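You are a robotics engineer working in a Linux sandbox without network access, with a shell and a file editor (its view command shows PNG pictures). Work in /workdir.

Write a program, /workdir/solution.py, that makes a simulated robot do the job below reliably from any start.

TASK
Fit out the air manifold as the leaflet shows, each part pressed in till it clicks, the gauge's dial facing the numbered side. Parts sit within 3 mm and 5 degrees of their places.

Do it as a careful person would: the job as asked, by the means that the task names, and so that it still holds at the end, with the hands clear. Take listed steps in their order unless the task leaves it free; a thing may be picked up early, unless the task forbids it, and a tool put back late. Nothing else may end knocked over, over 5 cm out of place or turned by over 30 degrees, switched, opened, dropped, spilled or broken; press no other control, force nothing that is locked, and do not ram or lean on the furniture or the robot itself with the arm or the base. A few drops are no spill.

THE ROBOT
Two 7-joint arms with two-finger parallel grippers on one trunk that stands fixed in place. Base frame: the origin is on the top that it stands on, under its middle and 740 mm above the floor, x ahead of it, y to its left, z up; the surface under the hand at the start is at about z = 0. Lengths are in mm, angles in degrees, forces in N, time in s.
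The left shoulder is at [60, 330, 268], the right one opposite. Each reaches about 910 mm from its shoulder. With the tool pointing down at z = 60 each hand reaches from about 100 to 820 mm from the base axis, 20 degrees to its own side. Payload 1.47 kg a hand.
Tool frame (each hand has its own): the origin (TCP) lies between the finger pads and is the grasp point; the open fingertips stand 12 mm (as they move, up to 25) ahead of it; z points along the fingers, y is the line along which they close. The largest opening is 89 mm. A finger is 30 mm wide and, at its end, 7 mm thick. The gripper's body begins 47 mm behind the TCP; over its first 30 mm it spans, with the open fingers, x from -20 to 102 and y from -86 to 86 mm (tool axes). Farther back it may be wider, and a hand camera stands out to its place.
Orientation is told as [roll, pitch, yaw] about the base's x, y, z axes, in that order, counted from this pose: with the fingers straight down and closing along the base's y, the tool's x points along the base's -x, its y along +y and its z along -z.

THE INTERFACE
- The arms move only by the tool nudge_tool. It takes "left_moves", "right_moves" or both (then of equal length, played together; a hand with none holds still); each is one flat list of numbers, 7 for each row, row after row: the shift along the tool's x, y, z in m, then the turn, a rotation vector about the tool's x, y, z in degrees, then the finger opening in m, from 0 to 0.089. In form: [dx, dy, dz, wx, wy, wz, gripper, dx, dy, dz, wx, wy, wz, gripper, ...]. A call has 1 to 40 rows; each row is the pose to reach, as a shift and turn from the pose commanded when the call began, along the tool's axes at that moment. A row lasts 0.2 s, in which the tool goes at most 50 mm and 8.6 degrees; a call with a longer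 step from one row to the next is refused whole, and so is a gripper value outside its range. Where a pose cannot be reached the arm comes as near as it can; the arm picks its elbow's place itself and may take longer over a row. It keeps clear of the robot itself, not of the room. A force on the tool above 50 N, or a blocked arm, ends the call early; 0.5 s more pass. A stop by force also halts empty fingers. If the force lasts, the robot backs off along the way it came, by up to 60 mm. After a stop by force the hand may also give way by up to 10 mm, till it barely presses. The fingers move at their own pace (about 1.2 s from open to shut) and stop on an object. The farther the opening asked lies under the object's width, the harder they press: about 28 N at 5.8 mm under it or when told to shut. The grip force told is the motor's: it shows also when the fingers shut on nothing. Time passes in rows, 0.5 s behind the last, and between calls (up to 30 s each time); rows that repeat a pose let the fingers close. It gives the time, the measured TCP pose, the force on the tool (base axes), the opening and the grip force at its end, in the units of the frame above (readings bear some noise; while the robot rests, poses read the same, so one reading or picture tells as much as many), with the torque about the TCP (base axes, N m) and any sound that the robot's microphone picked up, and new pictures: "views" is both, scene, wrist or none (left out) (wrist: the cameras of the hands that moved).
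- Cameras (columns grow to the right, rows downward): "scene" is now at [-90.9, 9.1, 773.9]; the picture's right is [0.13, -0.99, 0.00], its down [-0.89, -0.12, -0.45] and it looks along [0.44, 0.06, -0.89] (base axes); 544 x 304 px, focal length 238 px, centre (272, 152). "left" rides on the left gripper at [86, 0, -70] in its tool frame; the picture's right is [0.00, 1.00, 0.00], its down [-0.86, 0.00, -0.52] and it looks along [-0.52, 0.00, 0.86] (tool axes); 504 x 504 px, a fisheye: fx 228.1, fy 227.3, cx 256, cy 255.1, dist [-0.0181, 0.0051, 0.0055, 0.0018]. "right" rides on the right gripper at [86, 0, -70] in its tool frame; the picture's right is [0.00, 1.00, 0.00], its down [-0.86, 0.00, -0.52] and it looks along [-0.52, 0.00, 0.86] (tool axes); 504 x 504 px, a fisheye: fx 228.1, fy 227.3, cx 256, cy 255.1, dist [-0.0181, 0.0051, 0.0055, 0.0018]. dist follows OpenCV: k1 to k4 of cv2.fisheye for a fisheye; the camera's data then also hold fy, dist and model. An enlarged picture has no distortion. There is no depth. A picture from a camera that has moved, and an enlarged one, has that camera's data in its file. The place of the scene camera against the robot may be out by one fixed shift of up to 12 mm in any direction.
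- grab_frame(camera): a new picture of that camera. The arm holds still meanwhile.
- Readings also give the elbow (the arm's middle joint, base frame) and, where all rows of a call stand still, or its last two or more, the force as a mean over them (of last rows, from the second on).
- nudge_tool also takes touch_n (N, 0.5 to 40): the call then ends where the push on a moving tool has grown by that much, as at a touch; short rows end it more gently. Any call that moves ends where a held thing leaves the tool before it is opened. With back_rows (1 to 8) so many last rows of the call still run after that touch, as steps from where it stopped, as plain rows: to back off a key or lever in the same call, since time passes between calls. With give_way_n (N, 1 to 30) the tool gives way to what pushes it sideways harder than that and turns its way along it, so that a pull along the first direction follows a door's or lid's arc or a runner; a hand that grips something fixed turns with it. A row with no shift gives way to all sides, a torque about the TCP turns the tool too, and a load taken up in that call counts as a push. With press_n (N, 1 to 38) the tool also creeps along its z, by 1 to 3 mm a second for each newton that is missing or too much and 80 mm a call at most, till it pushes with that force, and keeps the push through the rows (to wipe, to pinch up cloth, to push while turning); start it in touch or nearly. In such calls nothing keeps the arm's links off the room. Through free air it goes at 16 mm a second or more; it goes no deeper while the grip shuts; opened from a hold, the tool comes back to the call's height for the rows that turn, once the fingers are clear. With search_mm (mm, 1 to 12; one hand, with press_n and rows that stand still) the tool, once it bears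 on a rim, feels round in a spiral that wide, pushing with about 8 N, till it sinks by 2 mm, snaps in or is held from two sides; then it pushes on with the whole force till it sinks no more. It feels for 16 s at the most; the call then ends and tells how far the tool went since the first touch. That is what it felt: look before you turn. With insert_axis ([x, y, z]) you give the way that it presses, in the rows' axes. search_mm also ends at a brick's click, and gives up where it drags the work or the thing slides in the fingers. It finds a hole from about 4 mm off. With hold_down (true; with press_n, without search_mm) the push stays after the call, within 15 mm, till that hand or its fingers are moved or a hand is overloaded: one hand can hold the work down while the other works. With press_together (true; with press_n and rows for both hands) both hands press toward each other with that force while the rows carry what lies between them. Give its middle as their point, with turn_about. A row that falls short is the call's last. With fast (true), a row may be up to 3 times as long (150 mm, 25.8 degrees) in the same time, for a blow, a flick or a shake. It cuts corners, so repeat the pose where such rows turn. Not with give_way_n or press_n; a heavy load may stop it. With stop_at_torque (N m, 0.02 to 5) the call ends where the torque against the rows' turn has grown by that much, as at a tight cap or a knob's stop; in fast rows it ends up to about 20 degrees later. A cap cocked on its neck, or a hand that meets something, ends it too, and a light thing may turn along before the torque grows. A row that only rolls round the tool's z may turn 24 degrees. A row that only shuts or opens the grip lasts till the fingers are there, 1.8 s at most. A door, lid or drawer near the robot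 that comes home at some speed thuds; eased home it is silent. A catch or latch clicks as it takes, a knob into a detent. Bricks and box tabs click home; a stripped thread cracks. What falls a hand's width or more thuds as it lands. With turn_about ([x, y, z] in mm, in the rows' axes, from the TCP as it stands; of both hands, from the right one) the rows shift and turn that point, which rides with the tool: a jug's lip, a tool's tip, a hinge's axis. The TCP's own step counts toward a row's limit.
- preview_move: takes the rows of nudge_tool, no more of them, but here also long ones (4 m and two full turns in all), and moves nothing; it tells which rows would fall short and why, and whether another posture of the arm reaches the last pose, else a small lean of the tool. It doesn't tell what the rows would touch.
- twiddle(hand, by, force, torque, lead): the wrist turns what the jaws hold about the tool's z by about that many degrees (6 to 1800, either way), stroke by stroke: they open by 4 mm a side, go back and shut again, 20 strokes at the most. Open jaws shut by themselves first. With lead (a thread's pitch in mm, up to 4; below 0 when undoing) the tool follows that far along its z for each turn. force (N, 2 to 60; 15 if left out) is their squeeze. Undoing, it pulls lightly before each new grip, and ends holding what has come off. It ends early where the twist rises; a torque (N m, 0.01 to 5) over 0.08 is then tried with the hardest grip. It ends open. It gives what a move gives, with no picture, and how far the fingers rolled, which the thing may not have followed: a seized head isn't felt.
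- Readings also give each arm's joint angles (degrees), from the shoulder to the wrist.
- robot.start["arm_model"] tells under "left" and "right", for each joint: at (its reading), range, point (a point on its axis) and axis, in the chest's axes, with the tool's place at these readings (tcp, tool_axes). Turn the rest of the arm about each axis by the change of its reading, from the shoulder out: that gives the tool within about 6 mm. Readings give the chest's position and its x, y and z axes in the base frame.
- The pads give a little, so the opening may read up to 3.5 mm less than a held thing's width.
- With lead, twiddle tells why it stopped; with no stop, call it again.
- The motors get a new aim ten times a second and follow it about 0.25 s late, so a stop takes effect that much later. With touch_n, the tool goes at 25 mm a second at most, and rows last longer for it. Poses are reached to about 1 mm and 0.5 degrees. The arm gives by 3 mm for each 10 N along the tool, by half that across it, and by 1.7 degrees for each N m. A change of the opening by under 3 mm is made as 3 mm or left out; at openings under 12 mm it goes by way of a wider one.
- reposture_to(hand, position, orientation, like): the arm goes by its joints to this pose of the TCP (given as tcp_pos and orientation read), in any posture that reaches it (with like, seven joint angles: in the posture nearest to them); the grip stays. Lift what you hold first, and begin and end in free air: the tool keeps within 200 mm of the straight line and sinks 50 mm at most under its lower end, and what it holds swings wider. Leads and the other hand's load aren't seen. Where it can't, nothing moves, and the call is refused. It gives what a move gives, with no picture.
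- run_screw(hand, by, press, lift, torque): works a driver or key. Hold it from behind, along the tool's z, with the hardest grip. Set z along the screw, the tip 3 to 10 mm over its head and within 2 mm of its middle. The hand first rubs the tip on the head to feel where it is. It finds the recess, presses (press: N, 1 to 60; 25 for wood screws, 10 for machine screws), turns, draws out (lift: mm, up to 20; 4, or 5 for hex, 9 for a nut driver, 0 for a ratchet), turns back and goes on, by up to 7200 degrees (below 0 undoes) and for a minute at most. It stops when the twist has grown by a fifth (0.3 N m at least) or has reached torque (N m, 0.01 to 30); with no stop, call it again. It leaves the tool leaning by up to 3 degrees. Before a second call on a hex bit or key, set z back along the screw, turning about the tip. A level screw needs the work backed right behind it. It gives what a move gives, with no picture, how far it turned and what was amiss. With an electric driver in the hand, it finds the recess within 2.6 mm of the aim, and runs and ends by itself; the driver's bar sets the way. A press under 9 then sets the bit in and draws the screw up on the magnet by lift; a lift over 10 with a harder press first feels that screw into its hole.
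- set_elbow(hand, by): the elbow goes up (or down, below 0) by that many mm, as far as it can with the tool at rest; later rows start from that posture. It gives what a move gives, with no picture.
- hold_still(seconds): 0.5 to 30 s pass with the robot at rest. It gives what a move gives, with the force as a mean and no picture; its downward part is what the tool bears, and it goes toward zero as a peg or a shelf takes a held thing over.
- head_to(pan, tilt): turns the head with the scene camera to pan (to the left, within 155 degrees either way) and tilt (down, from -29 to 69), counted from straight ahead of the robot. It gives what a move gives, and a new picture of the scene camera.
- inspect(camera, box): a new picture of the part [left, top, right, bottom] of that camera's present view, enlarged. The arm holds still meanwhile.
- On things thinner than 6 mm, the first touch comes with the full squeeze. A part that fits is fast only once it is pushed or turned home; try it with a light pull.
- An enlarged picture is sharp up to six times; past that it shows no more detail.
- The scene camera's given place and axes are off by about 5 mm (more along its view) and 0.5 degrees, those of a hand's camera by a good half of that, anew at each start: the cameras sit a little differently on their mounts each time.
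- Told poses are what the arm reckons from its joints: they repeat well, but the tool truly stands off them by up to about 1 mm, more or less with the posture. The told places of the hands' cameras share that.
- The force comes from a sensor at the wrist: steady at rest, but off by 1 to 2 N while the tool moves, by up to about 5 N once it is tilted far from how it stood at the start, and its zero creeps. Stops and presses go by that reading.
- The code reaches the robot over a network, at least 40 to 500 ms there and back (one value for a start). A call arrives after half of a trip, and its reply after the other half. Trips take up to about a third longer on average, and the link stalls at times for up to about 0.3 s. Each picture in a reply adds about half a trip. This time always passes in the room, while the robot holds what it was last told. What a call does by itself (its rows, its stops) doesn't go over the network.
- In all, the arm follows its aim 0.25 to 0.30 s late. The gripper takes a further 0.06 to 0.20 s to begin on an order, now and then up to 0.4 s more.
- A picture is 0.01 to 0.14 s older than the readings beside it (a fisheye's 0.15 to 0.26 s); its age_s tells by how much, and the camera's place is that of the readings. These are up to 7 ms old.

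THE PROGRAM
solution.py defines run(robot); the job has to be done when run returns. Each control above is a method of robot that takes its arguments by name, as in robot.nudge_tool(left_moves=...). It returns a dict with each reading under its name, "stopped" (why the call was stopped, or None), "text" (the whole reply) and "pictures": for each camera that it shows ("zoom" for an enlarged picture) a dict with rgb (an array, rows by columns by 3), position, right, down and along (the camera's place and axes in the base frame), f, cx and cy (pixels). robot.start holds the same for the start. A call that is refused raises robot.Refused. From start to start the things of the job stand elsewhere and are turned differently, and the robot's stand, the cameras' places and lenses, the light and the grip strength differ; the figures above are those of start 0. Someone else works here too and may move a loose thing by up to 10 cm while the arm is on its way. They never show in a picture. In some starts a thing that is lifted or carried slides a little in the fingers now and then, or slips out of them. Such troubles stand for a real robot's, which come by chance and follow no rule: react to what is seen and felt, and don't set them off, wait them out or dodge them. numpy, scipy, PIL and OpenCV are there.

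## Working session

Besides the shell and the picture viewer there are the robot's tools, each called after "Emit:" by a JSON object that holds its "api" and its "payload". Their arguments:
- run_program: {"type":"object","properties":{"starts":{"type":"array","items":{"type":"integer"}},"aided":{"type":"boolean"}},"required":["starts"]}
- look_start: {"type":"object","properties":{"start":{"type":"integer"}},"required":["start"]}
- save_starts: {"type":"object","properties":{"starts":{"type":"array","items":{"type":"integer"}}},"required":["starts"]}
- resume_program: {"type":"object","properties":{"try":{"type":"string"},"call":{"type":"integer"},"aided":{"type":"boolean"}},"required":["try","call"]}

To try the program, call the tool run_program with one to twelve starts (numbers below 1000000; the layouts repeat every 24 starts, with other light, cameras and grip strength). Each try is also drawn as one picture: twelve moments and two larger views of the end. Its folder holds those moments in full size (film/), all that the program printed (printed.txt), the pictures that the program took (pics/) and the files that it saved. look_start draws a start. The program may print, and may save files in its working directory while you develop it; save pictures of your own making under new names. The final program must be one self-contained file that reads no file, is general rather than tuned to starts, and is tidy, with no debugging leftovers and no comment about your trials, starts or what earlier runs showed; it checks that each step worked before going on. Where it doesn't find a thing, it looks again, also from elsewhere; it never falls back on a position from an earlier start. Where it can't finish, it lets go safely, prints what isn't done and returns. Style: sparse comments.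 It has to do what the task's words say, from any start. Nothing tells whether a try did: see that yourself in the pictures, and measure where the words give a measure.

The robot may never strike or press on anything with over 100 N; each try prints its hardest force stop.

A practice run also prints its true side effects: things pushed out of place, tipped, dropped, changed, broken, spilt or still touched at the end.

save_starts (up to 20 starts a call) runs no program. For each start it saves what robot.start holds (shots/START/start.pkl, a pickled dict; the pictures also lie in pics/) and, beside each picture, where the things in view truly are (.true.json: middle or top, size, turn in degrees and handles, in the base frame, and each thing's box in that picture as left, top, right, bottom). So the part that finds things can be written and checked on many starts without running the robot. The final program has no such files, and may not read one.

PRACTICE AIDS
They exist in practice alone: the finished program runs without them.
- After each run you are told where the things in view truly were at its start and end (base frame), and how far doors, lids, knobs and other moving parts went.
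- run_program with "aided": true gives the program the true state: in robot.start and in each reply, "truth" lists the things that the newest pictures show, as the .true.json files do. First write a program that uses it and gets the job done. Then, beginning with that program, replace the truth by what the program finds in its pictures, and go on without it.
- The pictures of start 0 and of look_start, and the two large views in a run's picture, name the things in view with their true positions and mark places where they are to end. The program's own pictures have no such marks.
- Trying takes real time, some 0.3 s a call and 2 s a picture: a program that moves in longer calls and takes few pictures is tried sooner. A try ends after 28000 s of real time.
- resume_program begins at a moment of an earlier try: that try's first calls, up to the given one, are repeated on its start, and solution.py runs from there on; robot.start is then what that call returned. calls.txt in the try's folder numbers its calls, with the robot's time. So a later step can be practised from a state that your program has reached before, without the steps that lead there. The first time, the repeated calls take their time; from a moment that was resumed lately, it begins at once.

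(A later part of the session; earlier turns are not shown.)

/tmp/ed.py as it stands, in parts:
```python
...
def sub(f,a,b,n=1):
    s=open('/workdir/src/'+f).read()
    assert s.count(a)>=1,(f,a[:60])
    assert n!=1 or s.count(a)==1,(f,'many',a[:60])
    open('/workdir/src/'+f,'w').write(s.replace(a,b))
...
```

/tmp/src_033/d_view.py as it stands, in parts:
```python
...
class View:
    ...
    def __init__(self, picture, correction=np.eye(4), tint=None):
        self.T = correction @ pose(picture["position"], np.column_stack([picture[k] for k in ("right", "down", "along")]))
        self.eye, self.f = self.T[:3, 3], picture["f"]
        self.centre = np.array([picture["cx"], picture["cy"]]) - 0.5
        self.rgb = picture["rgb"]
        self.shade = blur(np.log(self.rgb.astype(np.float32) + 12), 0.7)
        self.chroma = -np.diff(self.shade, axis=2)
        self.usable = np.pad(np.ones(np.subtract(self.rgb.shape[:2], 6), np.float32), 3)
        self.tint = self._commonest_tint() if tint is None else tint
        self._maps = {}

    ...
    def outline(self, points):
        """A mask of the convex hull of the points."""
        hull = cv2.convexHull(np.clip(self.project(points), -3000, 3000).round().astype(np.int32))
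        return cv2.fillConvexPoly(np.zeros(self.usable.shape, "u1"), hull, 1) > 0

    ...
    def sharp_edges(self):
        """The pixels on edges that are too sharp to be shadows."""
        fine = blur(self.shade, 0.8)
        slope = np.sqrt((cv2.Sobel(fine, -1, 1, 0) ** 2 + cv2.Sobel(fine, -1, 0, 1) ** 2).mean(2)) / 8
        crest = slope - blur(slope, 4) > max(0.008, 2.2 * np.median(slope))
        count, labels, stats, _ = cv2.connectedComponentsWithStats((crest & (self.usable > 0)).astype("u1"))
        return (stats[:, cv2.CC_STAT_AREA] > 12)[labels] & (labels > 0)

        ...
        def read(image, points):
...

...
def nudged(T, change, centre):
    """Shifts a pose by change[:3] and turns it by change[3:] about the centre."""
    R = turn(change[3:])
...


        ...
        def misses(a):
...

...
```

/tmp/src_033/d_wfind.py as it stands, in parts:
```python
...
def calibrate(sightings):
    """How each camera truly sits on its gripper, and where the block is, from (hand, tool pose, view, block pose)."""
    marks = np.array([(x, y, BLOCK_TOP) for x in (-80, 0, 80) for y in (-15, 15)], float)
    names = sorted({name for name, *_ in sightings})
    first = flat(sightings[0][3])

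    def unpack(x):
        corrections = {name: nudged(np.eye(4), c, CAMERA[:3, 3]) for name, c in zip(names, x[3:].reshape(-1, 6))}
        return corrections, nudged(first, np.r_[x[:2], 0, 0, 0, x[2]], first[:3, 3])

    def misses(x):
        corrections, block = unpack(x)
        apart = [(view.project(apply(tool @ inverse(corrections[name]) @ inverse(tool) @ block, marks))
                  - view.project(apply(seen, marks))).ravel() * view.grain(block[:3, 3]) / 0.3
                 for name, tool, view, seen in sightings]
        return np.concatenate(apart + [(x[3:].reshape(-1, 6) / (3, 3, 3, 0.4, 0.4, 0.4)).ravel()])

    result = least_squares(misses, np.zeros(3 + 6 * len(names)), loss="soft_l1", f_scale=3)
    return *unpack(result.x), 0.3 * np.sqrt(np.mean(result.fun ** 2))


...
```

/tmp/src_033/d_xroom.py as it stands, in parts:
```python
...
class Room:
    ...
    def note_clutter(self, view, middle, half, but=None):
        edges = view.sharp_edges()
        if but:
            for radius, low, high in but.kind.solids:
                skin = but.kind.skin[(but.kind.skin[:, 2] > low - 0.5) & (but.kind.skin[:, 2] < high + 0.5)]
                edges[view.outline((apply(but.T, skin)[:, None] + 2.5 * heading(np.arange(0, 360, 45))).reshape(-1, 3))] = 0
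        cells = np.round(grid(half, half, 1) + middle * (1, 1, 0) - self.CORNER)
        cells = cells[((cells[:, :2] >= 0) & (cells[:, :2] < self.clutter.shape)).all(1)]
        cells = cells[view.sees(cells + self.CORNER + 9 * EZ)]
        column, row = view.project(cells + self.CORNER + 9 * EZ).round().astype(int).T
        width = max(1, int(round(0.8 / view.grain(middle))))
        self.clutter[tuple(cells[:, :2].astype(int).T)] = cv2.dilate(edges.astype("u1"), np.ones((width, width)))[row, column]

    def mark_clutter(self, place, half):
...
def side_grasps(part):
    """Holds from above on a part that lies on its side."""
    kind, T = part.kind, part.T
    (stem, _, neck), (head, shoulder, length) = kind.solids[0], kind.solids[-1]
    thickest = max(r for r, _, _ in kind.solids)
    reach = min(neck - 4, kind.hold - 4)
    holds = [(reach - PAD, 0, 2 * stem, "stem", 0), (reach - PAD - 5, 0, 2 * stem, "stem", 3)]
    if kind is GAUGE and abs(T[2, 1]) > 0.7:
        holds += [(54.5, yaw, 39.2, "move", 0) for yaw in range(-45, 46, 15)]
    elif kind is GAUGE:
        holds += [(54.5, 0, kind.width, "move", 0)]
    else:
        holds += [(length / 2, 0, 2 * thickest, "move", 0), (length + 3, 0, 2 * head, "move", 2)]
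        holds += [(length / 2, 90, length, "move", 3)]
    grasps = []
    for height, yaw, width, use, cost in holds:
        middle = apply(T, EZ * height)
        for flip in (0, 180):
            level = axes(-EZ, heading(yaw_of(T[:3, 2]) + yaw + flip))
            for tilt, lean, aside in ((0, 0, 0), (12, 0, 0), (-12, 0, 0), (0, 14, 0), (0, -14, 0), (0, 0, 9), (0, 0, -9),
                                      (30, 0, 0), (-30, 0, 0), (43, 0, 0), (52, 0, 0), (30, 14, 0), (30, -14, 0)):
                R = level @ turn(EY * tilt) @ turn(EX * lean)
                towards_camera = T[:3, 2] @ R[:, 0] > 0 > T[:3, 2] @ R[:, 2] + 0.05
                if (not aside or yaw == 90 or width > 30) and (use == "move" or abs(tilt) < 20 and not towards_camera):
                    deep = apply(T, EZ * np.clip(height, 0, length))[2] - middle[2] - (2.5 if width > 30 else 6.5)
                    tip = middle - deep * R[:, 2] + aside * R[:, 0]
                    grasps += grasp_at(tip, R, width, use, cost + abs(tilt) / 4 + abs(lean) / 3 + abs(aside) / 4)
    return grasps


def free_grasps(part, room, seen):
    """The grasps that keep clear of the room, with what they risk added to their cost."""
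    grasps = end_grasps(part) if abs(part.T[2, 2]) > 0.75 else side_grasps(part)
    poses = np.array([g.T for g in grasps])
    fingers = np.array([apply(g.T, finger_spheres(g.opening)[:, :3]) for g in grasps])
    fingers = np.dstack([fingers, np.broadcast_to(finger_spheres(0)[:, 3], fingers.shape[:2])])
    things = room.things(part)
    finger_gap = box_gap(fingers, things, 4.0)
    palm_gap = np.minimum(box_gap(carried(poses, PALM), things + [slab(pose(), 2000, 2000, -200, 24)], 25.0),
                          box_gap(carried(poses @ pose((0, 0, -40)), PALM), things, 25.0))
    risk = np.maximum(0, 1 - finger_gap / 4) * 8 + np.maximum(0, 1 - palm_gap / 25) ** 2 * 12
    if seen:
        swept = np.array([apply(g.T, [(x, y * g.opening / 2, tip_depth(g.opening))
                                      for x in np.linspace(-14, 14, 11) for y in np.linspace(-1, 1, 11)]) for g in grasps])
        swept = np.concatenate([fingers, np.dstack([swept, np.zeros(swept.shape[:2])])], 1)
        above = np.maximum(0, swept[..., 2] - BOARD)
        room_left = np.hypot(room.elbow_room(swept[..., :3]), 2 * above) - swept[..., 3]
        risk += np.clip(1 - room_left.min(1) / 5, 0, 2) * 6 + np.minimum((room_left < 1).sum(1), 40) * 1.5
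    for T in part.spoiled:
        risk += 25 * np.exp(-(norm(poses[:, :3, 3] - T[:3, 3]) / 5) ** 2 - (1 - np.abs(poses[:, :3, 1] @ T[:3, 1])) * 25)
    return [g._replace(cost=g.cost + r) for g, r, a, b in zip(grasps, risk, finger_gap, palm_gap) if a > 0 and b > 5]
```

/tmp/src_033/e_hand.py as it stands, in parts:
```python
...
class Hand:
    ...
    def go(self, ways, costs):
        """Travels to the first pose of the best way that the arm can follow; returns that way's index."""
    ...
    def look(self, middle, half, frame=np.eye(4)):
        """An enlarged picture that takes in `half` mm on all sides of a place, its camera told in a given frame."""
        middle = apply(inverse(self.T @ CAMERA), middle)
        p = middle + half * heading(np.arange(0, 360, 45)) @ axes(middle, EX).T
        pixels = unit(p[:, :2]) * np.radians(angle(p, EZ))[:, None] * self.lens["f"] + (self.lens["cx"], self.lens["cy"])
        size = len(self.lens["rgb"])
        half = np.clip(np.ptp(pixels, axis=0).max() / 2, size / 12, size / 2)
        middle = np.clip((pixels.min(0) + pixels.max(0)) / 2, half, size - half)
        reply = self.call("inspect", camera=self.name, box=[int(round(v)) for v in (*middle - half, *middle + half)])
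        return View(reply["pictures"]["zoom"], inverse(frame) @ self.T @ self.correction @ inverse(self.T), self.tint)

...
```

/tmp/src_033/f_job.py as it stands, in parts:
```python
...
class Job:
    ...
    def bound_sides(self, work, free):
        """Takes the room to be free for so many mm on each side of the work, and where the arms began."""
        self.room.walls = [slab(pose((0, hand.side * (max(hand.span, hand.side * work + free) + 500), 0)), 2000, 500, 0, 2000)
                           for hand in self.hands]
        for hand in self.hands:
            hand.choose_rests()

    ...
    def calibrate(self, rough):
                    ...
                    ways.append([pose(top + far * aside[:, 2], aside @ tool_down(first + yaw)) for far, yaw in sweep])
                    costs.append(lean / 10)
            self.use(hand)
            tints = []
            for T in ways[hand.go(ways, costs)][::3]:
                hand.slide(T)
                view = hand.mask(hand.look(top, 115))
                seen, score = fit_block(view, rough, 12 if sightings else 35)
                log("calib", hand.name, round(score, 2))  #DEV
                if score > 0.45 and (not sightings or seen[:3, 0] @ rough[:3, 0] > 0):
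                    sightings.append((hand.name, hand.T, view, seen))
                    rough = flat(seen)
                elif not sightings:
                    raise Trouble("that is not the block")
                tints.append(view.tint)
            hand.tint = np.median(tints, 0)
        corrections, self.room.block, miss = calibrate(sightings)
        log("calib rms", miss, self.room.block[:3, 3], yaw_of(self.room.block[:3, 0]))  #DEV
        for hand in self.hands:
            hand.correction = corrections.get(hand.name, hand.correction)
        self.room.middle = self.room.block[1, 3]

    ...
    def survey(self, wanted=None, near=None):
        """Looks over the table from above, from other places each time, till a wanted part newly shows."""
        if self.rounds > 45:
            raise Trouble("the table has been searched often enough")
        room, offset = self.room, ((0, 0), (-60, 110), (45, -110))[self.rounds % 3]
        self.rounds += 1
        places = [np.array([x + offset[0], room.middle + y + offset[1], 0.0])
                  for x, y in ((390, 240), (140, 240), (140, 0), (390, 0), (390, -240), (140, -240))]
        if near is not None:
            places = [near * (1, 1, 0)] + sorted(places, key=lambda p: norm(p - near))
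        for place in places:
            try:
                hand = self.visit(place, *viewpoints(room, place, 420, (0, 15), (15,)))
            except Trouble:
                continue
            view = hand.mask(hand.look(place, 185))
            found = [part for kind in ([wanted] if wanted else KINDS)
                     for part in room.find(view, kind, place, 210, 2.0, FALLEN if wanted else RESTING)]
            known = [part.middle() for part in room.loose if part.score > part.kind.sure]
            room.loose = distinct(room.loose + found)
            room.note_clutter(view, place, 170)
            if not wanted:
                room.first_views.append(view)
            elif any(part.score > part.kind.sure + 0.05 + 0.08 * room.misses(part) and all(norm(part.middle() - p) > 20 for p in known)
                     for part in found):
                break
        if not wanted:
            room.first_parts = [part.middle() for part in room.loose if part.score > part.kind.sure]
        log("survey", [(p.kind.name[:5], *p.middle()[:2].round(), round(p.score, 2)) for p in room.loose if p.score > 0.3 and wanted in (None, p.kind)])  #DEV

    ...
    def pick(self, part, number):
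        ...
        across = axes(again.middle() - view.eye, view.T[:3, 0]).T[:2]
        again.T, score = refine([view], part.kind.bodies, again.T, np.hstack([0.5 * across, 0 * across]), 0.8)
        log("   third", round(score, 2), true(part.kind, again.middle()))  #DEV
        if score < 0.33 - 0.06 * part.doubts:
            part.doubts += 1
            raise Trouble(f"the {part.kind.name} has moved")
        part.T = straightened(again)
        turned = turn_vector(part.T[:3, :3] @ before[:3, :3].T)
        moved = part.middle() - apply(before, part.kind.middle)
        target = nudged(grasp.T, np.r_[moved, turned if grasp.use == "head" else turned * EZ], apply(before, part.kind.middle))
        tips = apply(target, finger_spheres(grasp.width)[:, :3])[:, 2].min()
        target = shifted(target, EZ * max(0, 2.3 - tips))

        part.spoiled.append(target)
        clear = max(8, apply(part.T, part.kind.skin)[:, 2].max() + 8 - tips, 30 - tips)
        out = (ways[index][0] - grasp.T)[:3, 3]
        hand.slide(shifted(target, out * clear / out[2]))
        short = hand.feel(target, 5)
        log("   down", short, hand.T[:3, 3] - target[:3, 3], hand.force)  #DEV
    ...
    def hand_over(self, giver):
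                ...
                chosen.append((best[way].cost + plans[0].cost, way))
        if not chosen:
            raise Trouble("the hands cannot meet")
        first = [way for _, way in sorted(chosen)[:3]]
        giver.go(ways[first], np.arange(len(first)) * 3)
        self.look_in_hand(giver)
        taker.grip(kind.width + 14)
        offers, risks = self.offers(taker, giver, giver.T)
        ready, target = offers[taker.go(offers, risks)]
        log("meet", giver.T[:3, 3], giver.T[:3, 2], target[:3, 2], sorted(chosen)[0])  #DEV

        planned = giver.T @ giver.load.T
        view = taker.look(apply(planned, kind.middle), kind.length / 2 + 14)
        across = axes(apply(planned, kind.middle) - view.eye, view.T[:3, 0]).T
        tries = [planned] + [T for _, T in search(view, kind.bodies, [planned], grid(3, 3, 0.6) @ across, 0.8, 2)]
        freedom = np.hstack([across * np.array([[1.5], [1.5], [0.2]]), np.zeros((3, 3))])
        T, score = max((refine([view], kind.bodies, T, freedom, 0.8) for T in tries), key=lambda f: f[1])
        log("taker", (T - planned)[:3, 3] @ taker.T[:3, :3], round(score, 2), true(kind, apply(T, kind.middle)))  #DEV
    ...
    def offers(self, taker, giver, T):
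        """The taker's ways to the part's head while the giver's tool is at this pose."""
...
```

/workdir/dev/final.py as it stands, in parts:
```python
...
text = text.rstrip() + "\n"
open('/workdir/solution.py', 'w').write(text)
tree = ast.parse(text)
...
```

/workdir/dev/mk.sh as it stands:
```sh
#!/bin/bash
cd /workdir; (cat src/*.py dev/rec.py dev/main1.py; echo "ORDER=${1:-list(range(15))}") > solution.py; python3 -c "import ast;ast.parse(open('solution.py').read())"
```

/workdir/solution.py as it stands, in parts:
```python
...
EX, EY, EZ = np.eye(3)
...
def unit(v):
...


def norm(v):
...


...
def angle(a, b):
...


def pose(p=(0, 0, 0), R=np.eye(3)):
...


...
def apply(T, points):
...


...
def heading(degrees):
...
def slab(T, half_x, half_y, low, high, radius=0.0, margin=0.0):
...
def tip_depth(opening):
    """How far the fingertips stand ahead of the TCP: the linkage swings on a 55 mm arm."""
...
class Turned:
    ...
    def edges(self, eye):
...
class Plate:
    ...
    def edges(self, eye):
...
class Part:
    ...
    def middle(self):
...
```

```bash
cd /workdir; cat > /tmp/e1.py <<'EOF'
exec(open('dev/ed.py').read())
sub('src/d_view.py', '''        self.T = correction @ pose(picture["position"], np.column_stack([picture[k] for k in ("right", "down", "along")]))
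''', '''        turned = np.column_stack([picture[key] for key in ("right", "down", "along")])
        self.T = correction @ pose(picture["position"], turned)
''')
sub('src/d_view.py', "count, labels, stats, _ = cv2.connectedComponentsWithStats", "_, labels, stats, _ = cv2.connectedComponentsWithStats")
sub('src/d_xroom.py', '''            for radius, low, high in but.kind.solids:
                skin = but.kind.skin[(but.kind.skin[:, 2] > low - 0.5) & (but.kind.skin[:, 2] < high + 0.5)]
                edges[view.outline((apply(but.T, skin)[:, None] + 2.5 * heading(np.arange(0, 360, 45))).reshape(-1, 3))] = 0
''', '''            for _, low, high in but.kind.solids:
                skin = but.kind.skin[(but.kind.skin[:, 2] > low - 0.5) & (but.kind.skin[:, 2] < high + 0.5)]
                widened = apply(but.T, skin)[:, None] + 2.5 * heading(np.arange(0, 360, 45))
                edges[view.outline(widened.reshape(-1, 3))] = 0
''')
sub('src/d_xroom.py', '''        self.clutter[tuple(cells[:, :2].astype(int).T)] = cv2.dilate(edges.astype("u1"), np.ones((width, width)))[row, column]
''', '''        edges = cv2.dilate(edges.astype("u1"), np.ones((width, width)))
        self.clutter[tuple(cells[:, :2].astype(int).T)] = edges[row, column]
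''')
sub('src/d_xroom.py', "(stem, _, neck), (head, shoulder, length) =", "(stem, _, neck), (head, _, length) =")
sub('src/d_xroom.py', '''            for tilt, lean, aside in ((0, 0, 0), (12, 0, 0), (-12, 0, 0), (0, 14, 0), (0, -14, 0), (0, 0, 9), (0, 0, -9),
                                      (30, 0, 0), (-30, 0, 0), (43, 0, 0), (52, 0, 0), (30, 14, 0), (30, -14, 0)):
''', '''            for tilt, lean, aside in ((0, 0, 0), (12, 0, 0), (-12, 0, 0), (0, 14, 0), (0, -14, 0), (0, 0, 9),
                                      (0, 0, -9), (30, 0, 0), (-30, 0, 0), (43, 0, 0), (52, 0, 0), (30, 14, 0),
                                      (30, -14, 0)):
''')
sub('src/d_xroom.py', '''        swept = np.array([apply(g.T, [(x, y * g.opening / 2, tip_depth(g.opening))
                                      for x in np.linspace(-14, 14, 11) for y in np.linspace(-1, 1, 11)]) for g in grasps])
''', '''        between = [(x, y) for x in np.linspace(-14, 14, 11) for y in np.linspace(-0.5, 0.5, 11)]
        swept = np.array([apply(g.T, [(x, y * g.opening, tip_depth(g.opening)) for x, y in between]) for g in grasps])
''')
sub('src/d_xroom.py', '''        risk += 25 * np.exp(-(norm(poses[:, :3, 3] - T[:3, 3]) / 5) ** 2 - (1 - np.abs(poses[:, :3, 1] @ T[:3, 1])) * 25)
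''', '''        unlike = (norm(poses[:, :3, 3] - T[:3, 3]) / 5) ** 2 + (1 - np.abs(poses[:, :3, 1] @ T[:3, 1])) * 25
        risk += 25 * np.exp(-unlike)
''')
sub('src/e_hand.py', '''        pixels = unit(p[:, :2]) * np.radians(angle(p, EZ))[:, None] * self.lens["f"] + (self.lens["cx"], self.lens["cy"])
''', '''        centre = (self.lens["cx"], self.lens["cy"])
        pixels = unit(p[:, :2]) * np.radians(angle(p, EZ))[:, None] * self.lens["f"] + centre
''')
sub('src/f_job.py', '''        self.room.walls = [slab(pose((0, hand.side * (max(hand.span, hand.side * work + free) + 500), 0)), 2000, 500, 0, 2000)
                           for hand in self.hands]
''', '''        middles = [hand.side * (max(hand.span, hand.side * work + free) + 500) for hand in self.hands]
        self.room.walls = [slab(pose((0, y, 0)), 2000, 500, 0, 2000) for y in middles]
''')
sub('src/f_job.py', '''            elif any(part.score > part.kind.sure + 0.05 + 0.08 * room.misses(part) and all(norm(part.middle() - p) > 20 for p in known)
                     for part in found):
''', '''            elif any(part.score > part.kind.sure + 0.05 + 0.08 * room.misses(part)
                     and all(norm(part.middle() - p) > 20 for p in known) for part in found):
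''')
sub('src/f_job.py', '''        moved = part.middle() - apply(before, part.kind.middle)
        target = nudged(grasp.T, np.r_[moved, turned if grasp.use == "head" else turned * EZ], apply(before, part.kind.middle))
''', '''        planned = apply(before, part.kind.middle)
        change = np.r_[part.middle() - planned, turned if grasp.use == "head" else turned * EZ]
        target = nudged(grasp.T, change, planned)
''')
sub('src/f_job.py', "        ready, target = offers[taker.go(offers, risks)]\n", "        target = offers[taker.go(offers, risks)][1]\n")
sub('src/f_job.py', "corrections, self.room.block, miss = calibrate(sightings)", "corrections, self.room.block = calibrate(sightings)")
sub('src/f_job.py', 'log("calib rms", miss, ', 'log("calib", ')
sub('src/d_wfind.py', '''    result = least_squares(misses, np.zeros(3 + 6 * len(names)), loss="soft_l1", f_scale=3)
    return *unpack(result.x), 0.3 * np.sqrt(np.mean(result.fun ** 2))
''', '''    return unpack(least_squares(misses, np.zeros(3 + 6 * len(names)), loss="soft_l1", f_scale=3).x)
''')
EOF
cat dev/ed.py; python3 /tmp/e1.py; python3 dev/final.py | grep -v "unused local"; grep -n -B3 -A3 -P '^$' solution.py >/dev/null; python3 - <<'EOF'
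import re
t=open('/workdir/solution.py').read()
for m in re.finditer(r'\n{4,}',t): print(repr(t[m.start()-80:m.end()+80]))
EOF
```

```text
import re
def sub(f,a,b,n=1):
    s=open('/workdir/src/'+f).read()
    assert s.count(a)>=1,(f,a[:60])
    assert n!=1 or s.count(a)==1,(f,'many',a[:60])
    open('/workdir/src/'+f,'w').write(s.replace(a,b))
def between(f,a,b,new):
    s=open('/workdir/src/'+f).read(); i=s.index(a); j=s.index(b,i+1) if b else len(s)
    open('/workdir/src/'+f,'w').write(s[:i]+new+s[j:])
unused globals {'run'}
stored only []
unused methods []
long 551 122 self.T = correction @ pose(picture["position"], np.column_st
long 1028 124 edges[view.outline((apply(but.T, skin)[:, None] + 2.5 * head
long 1034 126 self.clutter[tuple(cells[:, :2].astype(int).T)] = cv2.dilate
long 1115 121 for tilt, lean, aside in ((0, 0, 0), (12, 0, 0), (-12, 0, 0)
long 1139 123 for x in np.linspace(-14, 14, 11) for y in np.linspace(-1, 1
long 1145 121 risk += 25 * np.exp(-(norm(poses[:, :3, 3] - T[:3, 3]) / 5) 
long 1461 121 pixels = unit(p[:, :2]) * np.radians(angle(p, EZ))[:, None] 
long 1550 126 self.room.walls = [slab(pose((0, hand.side * (max(hand.span,
long 1665 135 elif any(part.score > part.kind.sure + 0.05 + 0.08 * room.mi
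long 1762 127 target = nudged(grasp.T, np.r_[moved, turned if grasp.use ==
blank runs 1 lines 2101
'[box for foot in feet for box in (rod(foot, 60, 0, 200), rod(foot, 69, 54, 80))]\n\n\n\n\n# ---------------------------------------------------------------- the shapes of'Traceback (most recent call last):
  File "/tmp/e1.py", line 2, in <module>
    sub('src/d_view.py', '''        self.T = correction @ pose(picture["position"], np.column_stack([picture[k] for k in ("right", "down", "along")]))
    ~~~^^^^^^^^^^^^^^^^^^^^^^^^^^^^^^^^^^^^^^^^^^^^^^^^^^^^^^^^^^^^^^^^^^^^^^^^^^^^^^^^^^^^^^^^^^^^^^^^^^^^^^^^^^^^^^^^^^^^^^^^^^^^^^^^^^^^^^^^^^^^^^^
    ''', '''        turned = np.column_stack([picture[key] for key in ("right", "down", "along")])
    ^^^^^^^^^^^^^^^^^^^^^^^^^^^^^^^^^^^^^^^^^^^^^^^^^^^^^^^^^^^^^^^^^^^^^^^^^^^^^^^^^^^^^^^^^^^^^^
            self.T = correction @ pose(picture["position"], turned)
            ^^^^^^^^^^^^^^^^^^^^^^^^^^^^^^^^^^^^^^^^^^^^^^^^^^^^^^^
    ''')
    ^^^^
  File "<string>", line 3, in sub
FileNotFoundError: [Errno 2] No such file or directory: '/workdir/src/src/d_view.py'
```

```bash
cd /workdir; sed -i "s#'src/#'#" /tmp/e1.py; python3 /tmp/e1.py; python3 - <<'EOF'
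p='/workdir/src/b_body.py'
s=open(p).read().rstrip()+"\n"; open(p,'w').write(s)
EOF
python3 dev/final.py | grep -v "unused local"; grep -n "#" solution.py | grep -v "^.*# ---" | cut -c1-150; tail -22 solution.py; diff -r /tmp/src_033 src | grep -c '^[<>]'
```

```text
unused globals {'run'}
stored only []
unused methods []
blank runs 0 lines 2105
38:# A picture that shows too little may also fail in the arithmetic.
174:# Spheres (x, y, z, radius) on links 1 to 6 of the right arm, from its shoulder, all joints at zero.
186:# Spheres on the gripper's body and camera, in the tool frame.
193:SIGHT = turn(EY * -15) @ EZ  # from the camera, the middle of what the fingers leave free
194:PAD = 15.0  # half the width of a finger
195:YIELD = 0.5  # the most that the arm gives along the tool, in mm for each newton
447:        self.sure = {STEEL: 0.33, BRONZE: 0.38}.get(paint, 0.44)  # the score from which a sighting is trusted
460:        self.spoiled, self.balked = [], []  # the grasps that failed, and the hands that did not get there
462:        self.doubts = 0  # how often the last look before gripping did not confirm it
463:        self.taken = DOWN  # how the tool was turned when it took the part up
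504:# The gauge's dial faces along its y.
515:# The leaflet's steps: a kind of part and the number of its port.
520:# The block's x runs from port 1 to port 5; its numbered side faces along -y.
527:# Hue and its spread, and the least saturation, of each coloured paint against the bare table.
736:BOARD = 16.0  # the height of the kit boards
737:RESTING, FALLEN, LEANING = range(3)  # which poses a search tries
832:    shown = np.array([1 + np.sum(z < (34 if kind is GAUGE else 99)) for z in heights])  # a dial tells no tilt
963:        self.clutter = np.ones((900, 2000), bool)  # the table in 1 mm cells: not known to be bare
1049:# `use` is "head" for a hold that can insert the part, "stem" for one that can hand it over, else "move".
1167:        self.refuge = self.T  # the free pose from which the present straight moves began
1194:    # Clearances
1226:    # Planning
1318:    # Moves
1457:    # Pictures
1528:        self.placed = False  # whether the present part stands in its port, yet to be pressed
1549:    # Getting to know the room
1674:    # Picking up
1733:            above, part = self.examine(hand, part)  # seen edge on, its dial might face either way
1790:    # Changing the hold
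1914:    # Fitting
        for hand in self.hands:
            for _ in range(3):
                with suppress(*FAILURES):
                    self.back_off()
                    if hand.load:
                        self.put_down(hand)
                    hand.park()
                    break


def run(robot):
    job = Job(robot)
    try:
        job.prepare()
        for kind, number in STEPS:
            job.fit(kind, number)
    except FAILURES as trouble:
        print(f"Stopped: {trouble}.")
    job.finish()
    for kind, number in STEPS:
        if (kind, number) not in job.room.fitted:
            print(f"Not done: the {kind.name} in port {number}.")
54
```

Emit:
{"api": "run_program", "payload": {"starts": [12,13,14,15,16,17], "aided": false}}

```text
start 12: the program ran to its end; ended at 1136 s after 716 calls; force stops 0; side effects: none; picture: runs/035_start12/film.png
truly, at the start (base frame, mm): red manifold block middle [305.0, 89.0, 19.0], turned -92.0 degrees; large brass cartridge middle [230.0, 247.0, 18.0], turned -152.0 degrees; blue release collet middle [174.0, 0.0, 9.0], turned 21.0 degrees; large brass cartridge middle [99.0, 167.0, 12.0], turned -169.0 degrees; blue release collet middle [120.0, -58.0, 9.0], turned -78.0 degrees; small brass cartridge middle [445.0, 280.0, 12.0], turned -37.0 degrees; orange release collet middle [396.0, 85.0, 9.0], turned -115.0 degrees; large brass cartridge middle [123.0, 250.0, 12.0], turned 23.0 degrees; blue release collet middle [143.0, 88.0, 9.0], turned -100.0 degrees; small brass cartridge middle [422.0, 342.0, 12.0], turned -9.0 degrees; orange release collet middle [495.0, -244.0, 9.0], turned 103.0 degrees; push-in hose tail middle [281.0, -49.0, 9.0], turned -103.0 degrees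; push-in hose tail middle [113.0, -116.0, 9.0], turned -63.0 degrees; yellow blanking stopper middle [151.0, 179.0, 10.0], turned -102.0 degrees; sintered bronze silencer middle [415.0, 35.0, 8.0], turned 75.0 degrees; black pressure gauge middle [419.0, -46.0, 10.0], turned -173.0 degrees
truly, at the end (base frame, mm): red manifold block middle [305.0, 89.0, 19.0], turned -92.0 degrees; large brass cartridge middle [307.0, 167.0, 36.0], turned -168.0 degrees; blue release collet middle [307.0, 167.0, 47.0], turned 96.0 degrees; large brass cartridge middle [306.0, 127.0, 36.0], turned 113.0 degrees; blue release collet middle [304.0, 47.0, 47.0], turned -94.0 degrees; small brass cartridge middle [303.0, 7.0, 36.0], turned -84.0 degrees; orange release collet middle [305.0, 87.0, 47.0], turned 155.0 degrees; large brass cartridge middle [304.0, 47.0, 36.0], turned -9.0 degrees; blue release collet middle [306.0, 127.0, 47.0], turned -131.0 degrees; small brass cartridge middle [305.0, 87.0, 36.0], turned 5.0 degrees; orange release collet middle [303.0, 7.0, 47.0], turned 145.0 degrees; push-in hose tail middle [307.0, 167.0, 58.0], turned 147.0 degrees; push-in hose tail middle [304.0, 47.0, 58.0], turned -162.0 degrees; yellow blanking stopper middle [306.0, 127.0, 53.0], turned 178.0 degrees; sintered bronze silencer middle [303.0, 7.0, 57.0], turned 89.0 degrees; black pressure gauge middle [305.0, 87.0, 69.0], turned -92.0 degrees

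start 13: the program ran to its end; ended at 1298 s after 775 calls; force stops 0; side effects: none; picture: runs/035_start13/film.png
truly, at the start (base frame, mm): red manifold block middle [325.0, 178.0, 19.0], turned -90.0 degrees; large brass cartridge middle [422.0, 252.0, 12.0], turned -171.0 degrees; blue release collet middle [228.0, 65.0, 9.0], turned -13.0 degrees; large brass cartridge middle [103.0, 221.0, 12.0], turned 130.0 degrees; blue release collet middle [423.0, 194.0, 9.0], turned -124.0 degrees; small brass cartridge middle [450.0, 398.0, 12.0], turned 69.0 degrees; orange release collet middle [173.0, 281.0, 9.0], turned -130.0 degrees; large brass cartridge middle [413.0, 313.0, 12.0], turned -13.0 degrees; small brass cartridge middle [170.0, 455.0, 12.0], turned -97.0 degrees; orange release collet middle [335.0, -121.0, 9.0], turned -175.0 degrees; push-in hose tail middle [113.0, 151.0, 9.0], turned -46.0 degrees; push-in hose tail middle [227.0, -147.0, 9.0], turned -136.0 degrees; yellow blanking stopper middle [156.0, 169.0, 10.0], turned 173.0 degrees; sintered bronze silencer middle [410.0, 125.0, 8.0], turned 57.0 degrees; black pressure gauge middle [142.0, 66.0, 10.0], turned 132.0 degrees; air manifold leaflet middle [581.0, 98.0, 133.0], turned -97.0 degrees
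truly, at the end (base frame, mm): red manifold block middle [324.0, 177.0, 19.0], turned -90.0 degrees; large brass cartridge middle [324.0, 215.0, 36.0], turned -36.0 degrees; blue release collet middle [324.0, 215.0, 47.0], turned -14.0 degrees; large brass cartridge middle [324.0, 255.0, 36.0], turned 70.0 degrees; blue release collet middle [324.0, 255.0, 47.0], turned -50.0 degrees; small brass cartridge middle [324.0, 175.0, 36.0], turned -34.0 degrees; orange release collet middle [324.0, 175.0, 47.0], turned -160.0 degrees; large brass cartridge middle [325.0, 135.0, 36.0], turned 47.0 degrees; small brass cartridge middle [325.0, 95.0, 36.0], turned -8.0 degrees; orange release collet middle [325.0, 95.0, 47.0], turned -174.0 degrees; push-in hose tail middle [325.0, 135.0, 58.0], turned 165.0 degrees; yellow blanking stopper middle [324.0, 215.0, 53.0], turned 180.0 degrees; sintered bronze silencer middle [325.0, 95.0, 57.0], turned -90.0 degrees; black pressure gauge middle [324.0, 175.0, 69.0], turned -90.0 degrees; amber clear cover middle [226.0, -435.0, 32.0], turned -90.0 degrees; green kit board middle [226.0, -435.0, 11.0], turned -90.0 degrees

start 14: the program ran to its end; ended at 1411 s after 901 calls; force stops 0; side effects: none; picture: runs/035_start14/film.png
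truly, at the start (base frame, mm): red manifold block middle [304.0, 86.0, 19.0], turned -89.0 degrees; large brass cartridge middle [132.0, 159.0, 12.0], turned 103.0 degrees; blue release collet middle [186.0, 81.0, 9.0], turned -87.0 degrees; large brass cartridge middle [156.0, 222.0, 12.0], turned 90.0 degrees; small brass cartridge middle [388.0, 178.0, 12.0], turned -158.0 degrees; large brass cartridge middle [242.0, 373.0, 12.0], turned -165.0 degrees; blue release collet middle [262.0, -230.0, 9.0], turned 178.0 degrees; small brass cartridge middle [228.0, 248.0, 18.0], turned 17.0 degrees; orange release collet middle [439.0, -116.0, 9.0], turned 92.0 degrees; push-in hose tail middle [124.0, 57.0, 9.0], turned 86.0 degrees; push-in hose tail middle [411.0, -26.0, 9.0], turned 148.0 degrees; yellow blanking stopper middle [452.0, 99.0, 10.0], turned -104.0 degrees; sintered bronze silencer middle [56.0, 237.0, 8.0], turned 112.0 degrees; black pressure gauge middle [129.0, -80.0, 10.0], turned -30.0 degrees; tall brass pillar middle [460.0, 477.0, 64.0], turned 21.0 degrees; tall brass pillar middle [400.0, 543.0, 64.0], turned 20.0 degrees
truly, at the end (base frame, mm): red manifold block middle [304.0, 85.0, 19.0], turned -89.0 degrees; large brass cartridge middle [303.0, 123.0, 36.0], turned 29.0 degrees; blue release collet middle [303.0, 123.0, 47.0], turned -174.0 degrees; large brass cartridge middle [304.0, 43.0, 36.0], turned 108.0 degrees; blue release collet middle [304.0, 43.0, 47.0], turned 154.0 degrees; small brass cartridge middle [304.0, 83.0, 36.0], turned 113.0 degrees; orange release collet middle [305.0, 3.0, 47.0], turned -172.0 degrees; large brass cartridge middle [303.0, 163.0, 36.0], turned 121.0 degrees; small brass cartridge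 middle [305.0, 3.0, 36.0], turned 33.0 degrees; orange release collet middle [304.0, 83.0, 47.0], turned 14.0 degrees; push-in hose tail middle [303.0, 163.0, 58.0], turned 169.0 degrees; push-in hose tail middle [304.0, 43.0, 58.0], turned 167.0 degrees; yellow blanking stopper middle [303.0, 123.0, 53.0], turned 180.0 degrees; sintered bronze silencer middle [305.0, 3.0, 57.0], turned 175.0 degrees; black pressure gauge middle [304.0, 83.0, 69.0], turned -89.0 degrees; amber clear cover middle [226.0, -535.0, 32.0], turned -90.0 degrees

start 15: the program ran to its end; ended at 2218 s after 1174 calls; force stops 0; side effects: none; picture: runs/035_start15/film.png
truly, at the start (base frame, mm): red manifold block middle [319.0, 184.0, 19.0], turned -95.0 degrees; large brass cartridge middle [410.0, 112.0, 12.0], turned 23.0 degrees; blue release collet middle [399.0, 286.0, 9.0], turned 179.0 degrees; large brass cartridge middle [334.0, 472.0, 12.0], turned -57.0 degrees; blue release collet middle [234.0, 256.0, 10.0], turned -104.0 degrees; small brass cartridge middle [68.0, 427.0, 12.0], turned -135.0 degrees; orange release collet middle [409.0, 197.0, 9.0], turned 146.0 degrees; large brass cartridge middle [410.0, 440.0, 12.0], turned 41.0 degrees; blue release collet middle [439.0, -114.0, 9.0], turned 86.0 degrees; small brass cartridge middle [147.0, 143.0, 12.0], turned 98.0 degrees; orange release collet middle [228.0, -141.0, 9.0], turned -168.0 degrees; push-in hose tail middle [154.0, 86.0, 9.0], turned -151.0 degrees; push-in hose tail middle [307.0, 45.0, 9.0], turned -110.0 degrees; yellow blanking stopper middle [117.0, -26.0, 10.0], turned -134.0 degrees; sintered bronze silencer middle [426.0, 367.0, 8.0], turned -170.0 degrees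; black pressure gauge middle [430.0, 12.0, 10.0], turned -11.0 degrees
truly, at the end (base frame, mm): red manifold block middle [320.0, 182.0, 19.0], turned -95.0 degrees; large brass cartridge middle [327.0, 259.0, 36.0], turned -28.0 degrees; blue release collet middle [323.0, 219.0, 47.0], turned 161.0 degrees; large brass cartridge middle [316.0, 139.0, 36.0], turned -59.0 degrees; blue release collet middle [102.0, 269.0, 11.0], turned 142.0 degrees; small brass cartridge middle [313.0, 100.0, 36.0], turned 112.0 degrees; orange release collet middle [409.0, 197.0, 9.0], turned 146.0 degrees; large brass cartridge middle [323.0, 219.0, 36.0], turned -54.0 degrees; blue release collet middle [327.0, 259.0, 47.0], turned 156.0 degrees; small brass cartridge middle [320.0, 179.0, 36.0], turned 6.0 degrees; push-in hose tail middle [154.0, 86.0, 9.0], turned -151.0 degrees; push-in hose tail middle [307.0, 45.0, 9.0], turned -110.0 degrees; yellow blanking stopper middle [117.0, -26.0, 10.0], turned -134.0 degrees; sintered bronze silencer middle [426.0, 367.0, 8.0], turned -170.0 degrees; black pressure gauge middle [430.0, 12.0, 10.0], turned -11.0 degrees; knurled thumb nut middle [220.0, 577.0, 23.0], turned -129.0 degrees
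Stopped: the table has been searched often enough.
Not done: the blue collet in port 4.
Not done: the orange collet in port 5.
Not done: the hose tail in port 1.
Not done: the stopper in port 2.
Not done: the hose tail in port 4.
Not done: the silencer in port 5.
Not done: the gauge in port 3.

start 16: the program ran to its end; ended at 1556 s after 1022 calls; force stops 0; side effects: none; picture: runs/035_start16/film.png
truly, at the start (base frame, mm): red manifold block middle [314.0, 66.0, 19.0], turned -95.0 degrees; large brass cartridge middle [70.0, 64.0, 12.0], turned -144.0 degrees; blue release collet middle [225.0, 75.0, 16.0], turned 85.0 degrees; large brass cartridge middle [128.0, 132.0, 12.0], turned 83.0 degrees; blue release collet middle [219.0, -30.0, 9.0], turned 128.0 degrees; small brass cartridge middle [88.0, 243.0, 12.0], turned -72.0 degrees; orange release collet middle [251.0, -248.0, 9.0], turned -58.0 degrees; large brass cartridge middle [82.0, 198.0, 12.0], turned -92.0 degrees; blue release collet middle [113.0, -154.0, 9.0], turned -45.0 degrees; small brass cartridge middle [152.0, 180.0, 12.0], turned -93.0 degrees; orange release collet middle [313.0, -223.0, 9.0], turned 129.0 degrees; push-in hose tail middle [147.0, -57.0, 9.0], turned 153.0 degrees; push-in hose tail middle [132.0, 71.0, 9.0], turned 132.0 degrees; yellow blanking stopper middle [431.0, 14.0, 10.0], turned 75.0 degrees; sintered bronze silencer middle [272.0, 202.0, 8.0], turned -92.0 degrees; black pressure gauge middle [428.0, 126.0, 10.0], turned -34.0 degrees
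truly, at the end (base frame, mm): red manifold block middle [312.0, 63.0, 19.0], turned -95.0 degrees; blue release collet middle [320.0, 141.0, 47.0], turned 80.0 degrees; large brass cartridge middle [316.0, 101.0, 36.0], turned 95.0 degrees; blue release collet middle [308.0, 21.0, 47.0], turned 6.0 degrees; small brass cartridge middle [312.0, 61.0, 36.0], turned 96.0 degrees; orange release collet middle [312.0, 61.0, 47.0], turned -47.0 degrees; push-in hose tail middle [308.0, 21.0, 58.0], turned 162.0 degrees; yellow blanking stopper middle [316.0, 101.0, 53.0], turned 173.0 degrees; sintered bronze silencer middle [305.0, -19.0, 57.0], turned -3.0 degrees; black pressure gauge middle [312.0, 61.0, 69.0], turned -95.0 degrees; amber clear cover middle [226.0, -535.0, 32.0], turned -90.0 degrees; black plunger switch middle [220.0, 543.0, 23.0], turned -91.0 degrees; knurled thumb nut middle [220.0, 477.0, 23.0], turned -129.0 degrees; knurled thumb nut middle [280.0, 543.0, 23.0], turned -93.0 degrees; black plunger switch middle [279.0, 477.0, 23.0], turned -95.0 degrees; green kit board middle [292.0, -345.0, 8.0], turned -90.0 degrees

start 17: the program ran to its end; ended at 2088 s after 1203 calls; force stops 0; side effects: none; picture: runs/035_start17/film.png
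truly, at the start (base frame, mm): red manifold block middle [309.0, 75.0, 19.0], turned -92.0 degrees; large brass cartridge middle [120.0, 125.0, 12.0], turned -56.0 degrees; blue release collet middle [76.0, 43.0, 9.0], turned 36.0 degrees; large brass cartridge middle [137.0, 220.0, 12.0], turned -139.0 degrees; blue release collet middle [173.0, 94.0, 9.0], turned -137.0 degrees; small brass cartridge middle [428.0, 215.0, 12.0], turned -69.0 degrees; orange release collet middle [389.0, 35.0, 9.0], turned -119.0 degrees; large brass cartridge middle [427.0, 93.0, 12.0], turned -180.0 degrees; blue release collet middle [425.0, -35.0, 9.0], turned 94.0 degrees; small brass cartridge middle [396.0, 320.0, 12.0], turned -76.0 degrees; orange release collet middle [381.0, 104.0, 9.0], turned 73.0 degrees; push-in hose tail middle [138.0, 50.0, 9.0], turned 62.0 degrees; push-in hose tail middle [102.0, -211.0, 9.0], turned 46.0 degrees; yellow blanking stopper middle [417.0, -180.0, 10.0], turned -162.0 degrees; sintered bronze silencer middle [153.0, 295.0, 8.0], turned -178.0 degrees; black pressure gauge middle [140.0, -136.0, 10.0], turned 31.0 degrees
truly, at the end (base frame, mm): red manifold block middle [309.0, 75.0, 19.0], turned -92.0 degrees; large brass cartridge middle [311.0, 112.0, 36.0], turned -133.0 degrees; large brass cartridge middle [308.0, 32.0, 36.0], turned 53.0 degrees; blue release collet middle [312.0, 152.0, 47.0], turned -20.0 degrees; small brass cartridge middle [306.0, -8.0, 36.0], turned 4.0 degrees; orange release collet middle [306.0, -8.0, 47.0], turned 149.0 degrees; large brass cartridge middle [312.0, 152.0, 36.0], turned -141.0 degrees; blue release collet middle [311.0, 112.0, 47.0], turned 167.0 degrees; small brass cartridge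 middle [309.0, 72.0, 36.0], turned -63.0 degrees; orange release collet middle [309.0, 72.0, 47.0], turned 63.0 degrees; yellow blanking stopper middle [311.0, 112.0, 53.0], turned 178.0 degrees; sintered bronze silencer middle [153.0, 295.0, 8.0], turned -178.0 degrees; black pressure gauge middle [140.0, -136.0, 10.0], turned 31.0 degrees; heavy fork contact middle [232.0, -378.0, 24.0], turned -111.0 degrees; amber clear cover middle [226.0, -535.0, 32.0], turned -90.0 degrees; black plunger switch middle [220.0, 543.0, 23.0], turned -91.0 degrees
Stopped: the left hand cannot get there.
Not done: the silencer in port 5.
Not done: the gauge in port 3.
```

```bash
cd /workdir; ls runs/035_start15 runs/035_start17; ls runs/035_start15/pics | wc -l; grep -n -i "left the tool\|thud\|heard" runs/035_start15/calls.txt | cut -c1-200 | head -30; sed -n '1,3p' runs/035_start15/calls.txt | cut -c1-300
```

```text
runs/035_start15:
calls.txt
film
film.png
pics
printed.txt
solution.py

runs/035_start17:
calls.txt
film
film.png
pics
printed.txt
solution.py
644
1 3.0 s reposture_to
2 5.4 s reposture_to
3 7.7 s reposture_to
```

View /workdir/runs/035_start15/film.png

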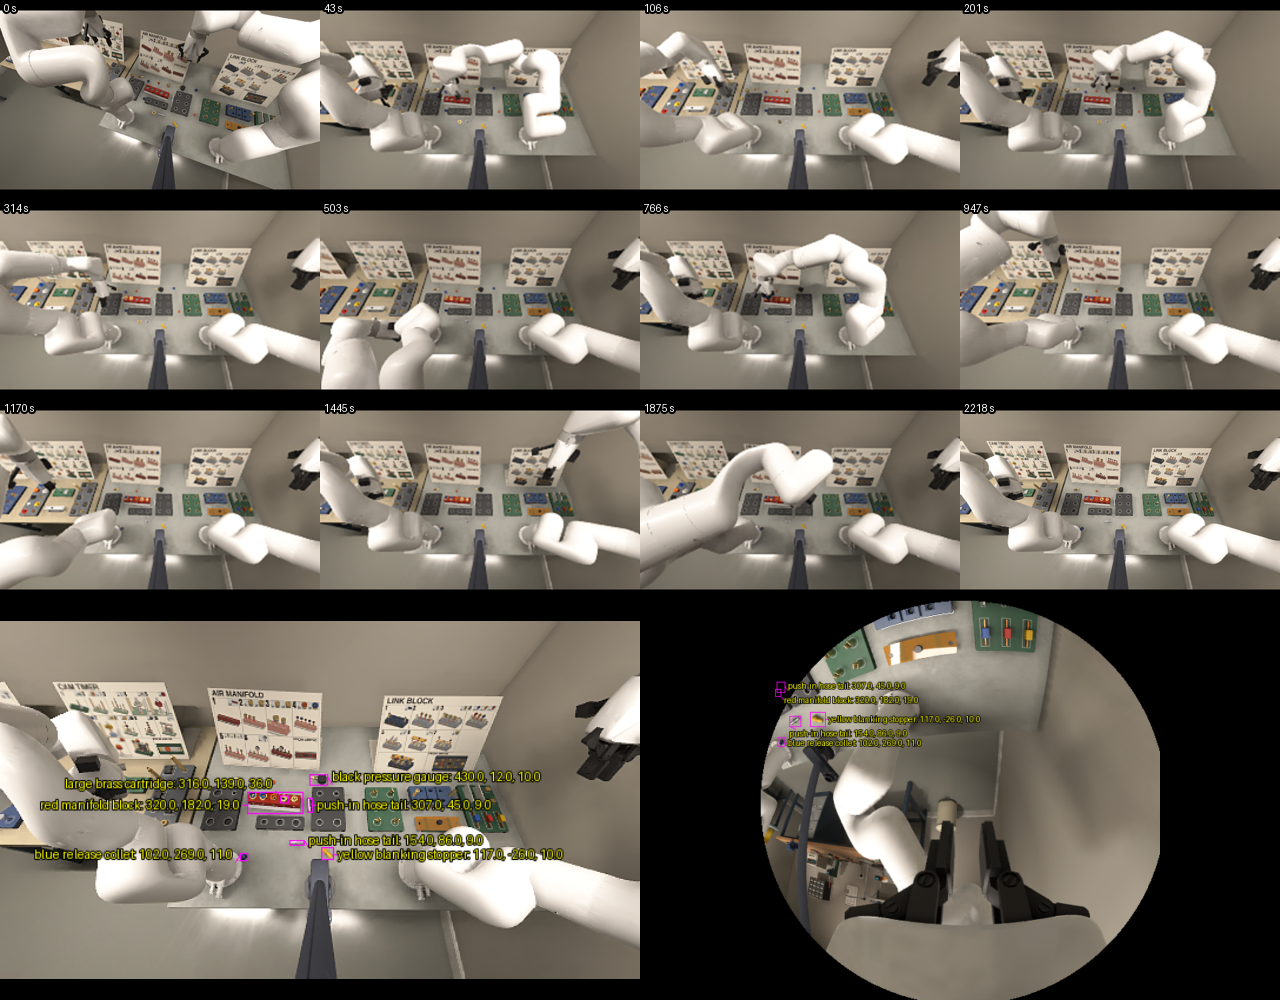

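```bash
cd /workdir; cp solution.py /tmp/final_035.py; cp -r src /tmp/src_035; dev/mk.sh; cat dev/rec.py dev/main1.py | head -120
```

```text
import pickle, time, traceback
np.set_printoptions(precision=1, suppress=True, linewidth=200)
LOG = open("log.txt", "w")
def log(*a): print(*a, file=LOG, flush=True)
def snap(job):
    r = job.room; P = lambda p: p and (p.kind.name, p.T, p.score, p.use)
    return dict(block=r.block, middle=r.middle, fitted=[(k.name, n) for k, n in r.fitted], loose=[P(p) for p in r.loose],
                cards=[(b.T, b.half) for b in r.cards], clutter=cv2.imencode(".png", r.clutter.astype("u1"))[1],
                first=None if getattr(r, "first_clutter", None) is None else cv2.imencode(".png", r.first_clutter.astype("u1"))[1],
                busy=job.busy and job.busy.name, rounds=job.rounds,
                hands={h.name: dict(correction=h.correction, tint=h.tint, T=h.T, q=h.q, width=h.width, aim=h.aim, opening=h.opening, load=P(h.load), refuge=h.refuge) for h in job.hands})
def unsnap(job, s):
    r = job.room; KN = {k.name: k for k in KINDS}
    def P(p):
        if p:
            part = Part(KN[p[0]], p[1], p[2]); part.use = p[3] if len(p) > 3 else "head"; return part
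    r.block, r.middle = s["block"], s["middle"]; r.fitted = [(KN[k], n) for k, n in s["fitted"]]; r.loose = [P(p) for p in s["loose"]]
    r.cards = [Box(*c) for c in s["cards"]]; r.clutter = cv2.imdecode(s["clutter"], -1) > 0
    r.first_clutter = r.clutter.copy() if s.get("first") is None else cv2.imdecode(s["first"], -1) > 0
    job.rounds = s.get("rounds", 1)
    for h in job.hands:
        h.__dict__.update(s["hands"][h.name]); h.load = P(h.load)
        if h.name == s.get("busy") or h.load and not s.get("busy"): job.busy = h
TRUTH = []; LIMIT = [1e18]
def true(kind, near):
    """True centre minus the estimate, and true tilt (aided runs only)."""
    words = kind.name.split()
    own = [t for t in TRUTH if all(w in t["name"] for w in words)]
    if not own: return ""
    t = min(own, key=lambda t: norm(t["centre"] - near))
    return f"TRUE{np.array(t['centre']) - near} {t['tilt']}"
class Rec:
    def __init__(s, robot, start=None):
        s.r = robot; s.start = start or robot.start; s.Refused = robot.Refused; s.calls = []; s.job = None; s.f = open("rec.pkl", "wb"); s.n = 0
        pickle.dump(("start", {}, s.strip(s.start), ""), s.f); s.last = dict(s.start)
    def strip(s, r):
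        r = dict(r); r["pictures"] = {c: {**{k: v for k, v in p.items() if k != "rgb"}, "png": cv2.imencode(".png", p["rgb"], [cv2.IMWRITE_PNG_COMPRESSION, 1])[1]} for c, p in r.get("pictures", {}).items()}
        return r
    def __getattr__(s, n):
        def f(**k):
            s.n += 1
            if time.time() > LIMIT[0]: raise TimeoutError('dev limit')
            tag = snap(s.job) if s.job and n == "inspect" else ""
            try: r = getattr(s.r, n)(**k)
            except s.r.Refused as e:
                log("REFUSED", s.n, n, str(e)[:200]); pickle.dump((n, k, str(e), tag), s.f); s.f.flush(); raise
            pickle.dump((n, k, s.strip(r), tag), s.f); s.f.flush(); s.last.update(r)
            if n == "inspect": TRUTH[:] = r.get("truth") or []
            if n == "reposture_to":
                d = np.array(r[k["hand"] + "_joint angles"]) - k["like"]
                if np.abs(d).max() > 28 and not r.get("stopped"): log("posture off", s.n, d, np.array(k["like"]))
            if r.get("stopped") and "as was asked" not in r["stopped"] and "it sank and" not in r["stopped"]: log("STOP", s.n, n, r["stopped"][:150])
            if "leant" in r["text"]: log("LEANT", s.n, [l for l in r["text"].split("\n") if "leant" in l])
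            if "out of reach" in r["text"] or "fall short" in r["text"]: log("SHORT", s.n, n, [l[:100] for l in r["text"].split("\n") if "reach" in l or "short" in l])
            for l in r["text"].split("\n"):
                if l.startswith("heard") and "snap" not in l: log("SOUND", s.n, l[:100])
            return r
        return f


BEGUN = time.time(); real_run = run
def run(robot):
    rec=Rec(robot)
    try: real_run(rec)
    except Exception: log(traceback.format_exc())
    log('end',round(time.time()-BEGUN),rec.last['time'],rec.n)
```

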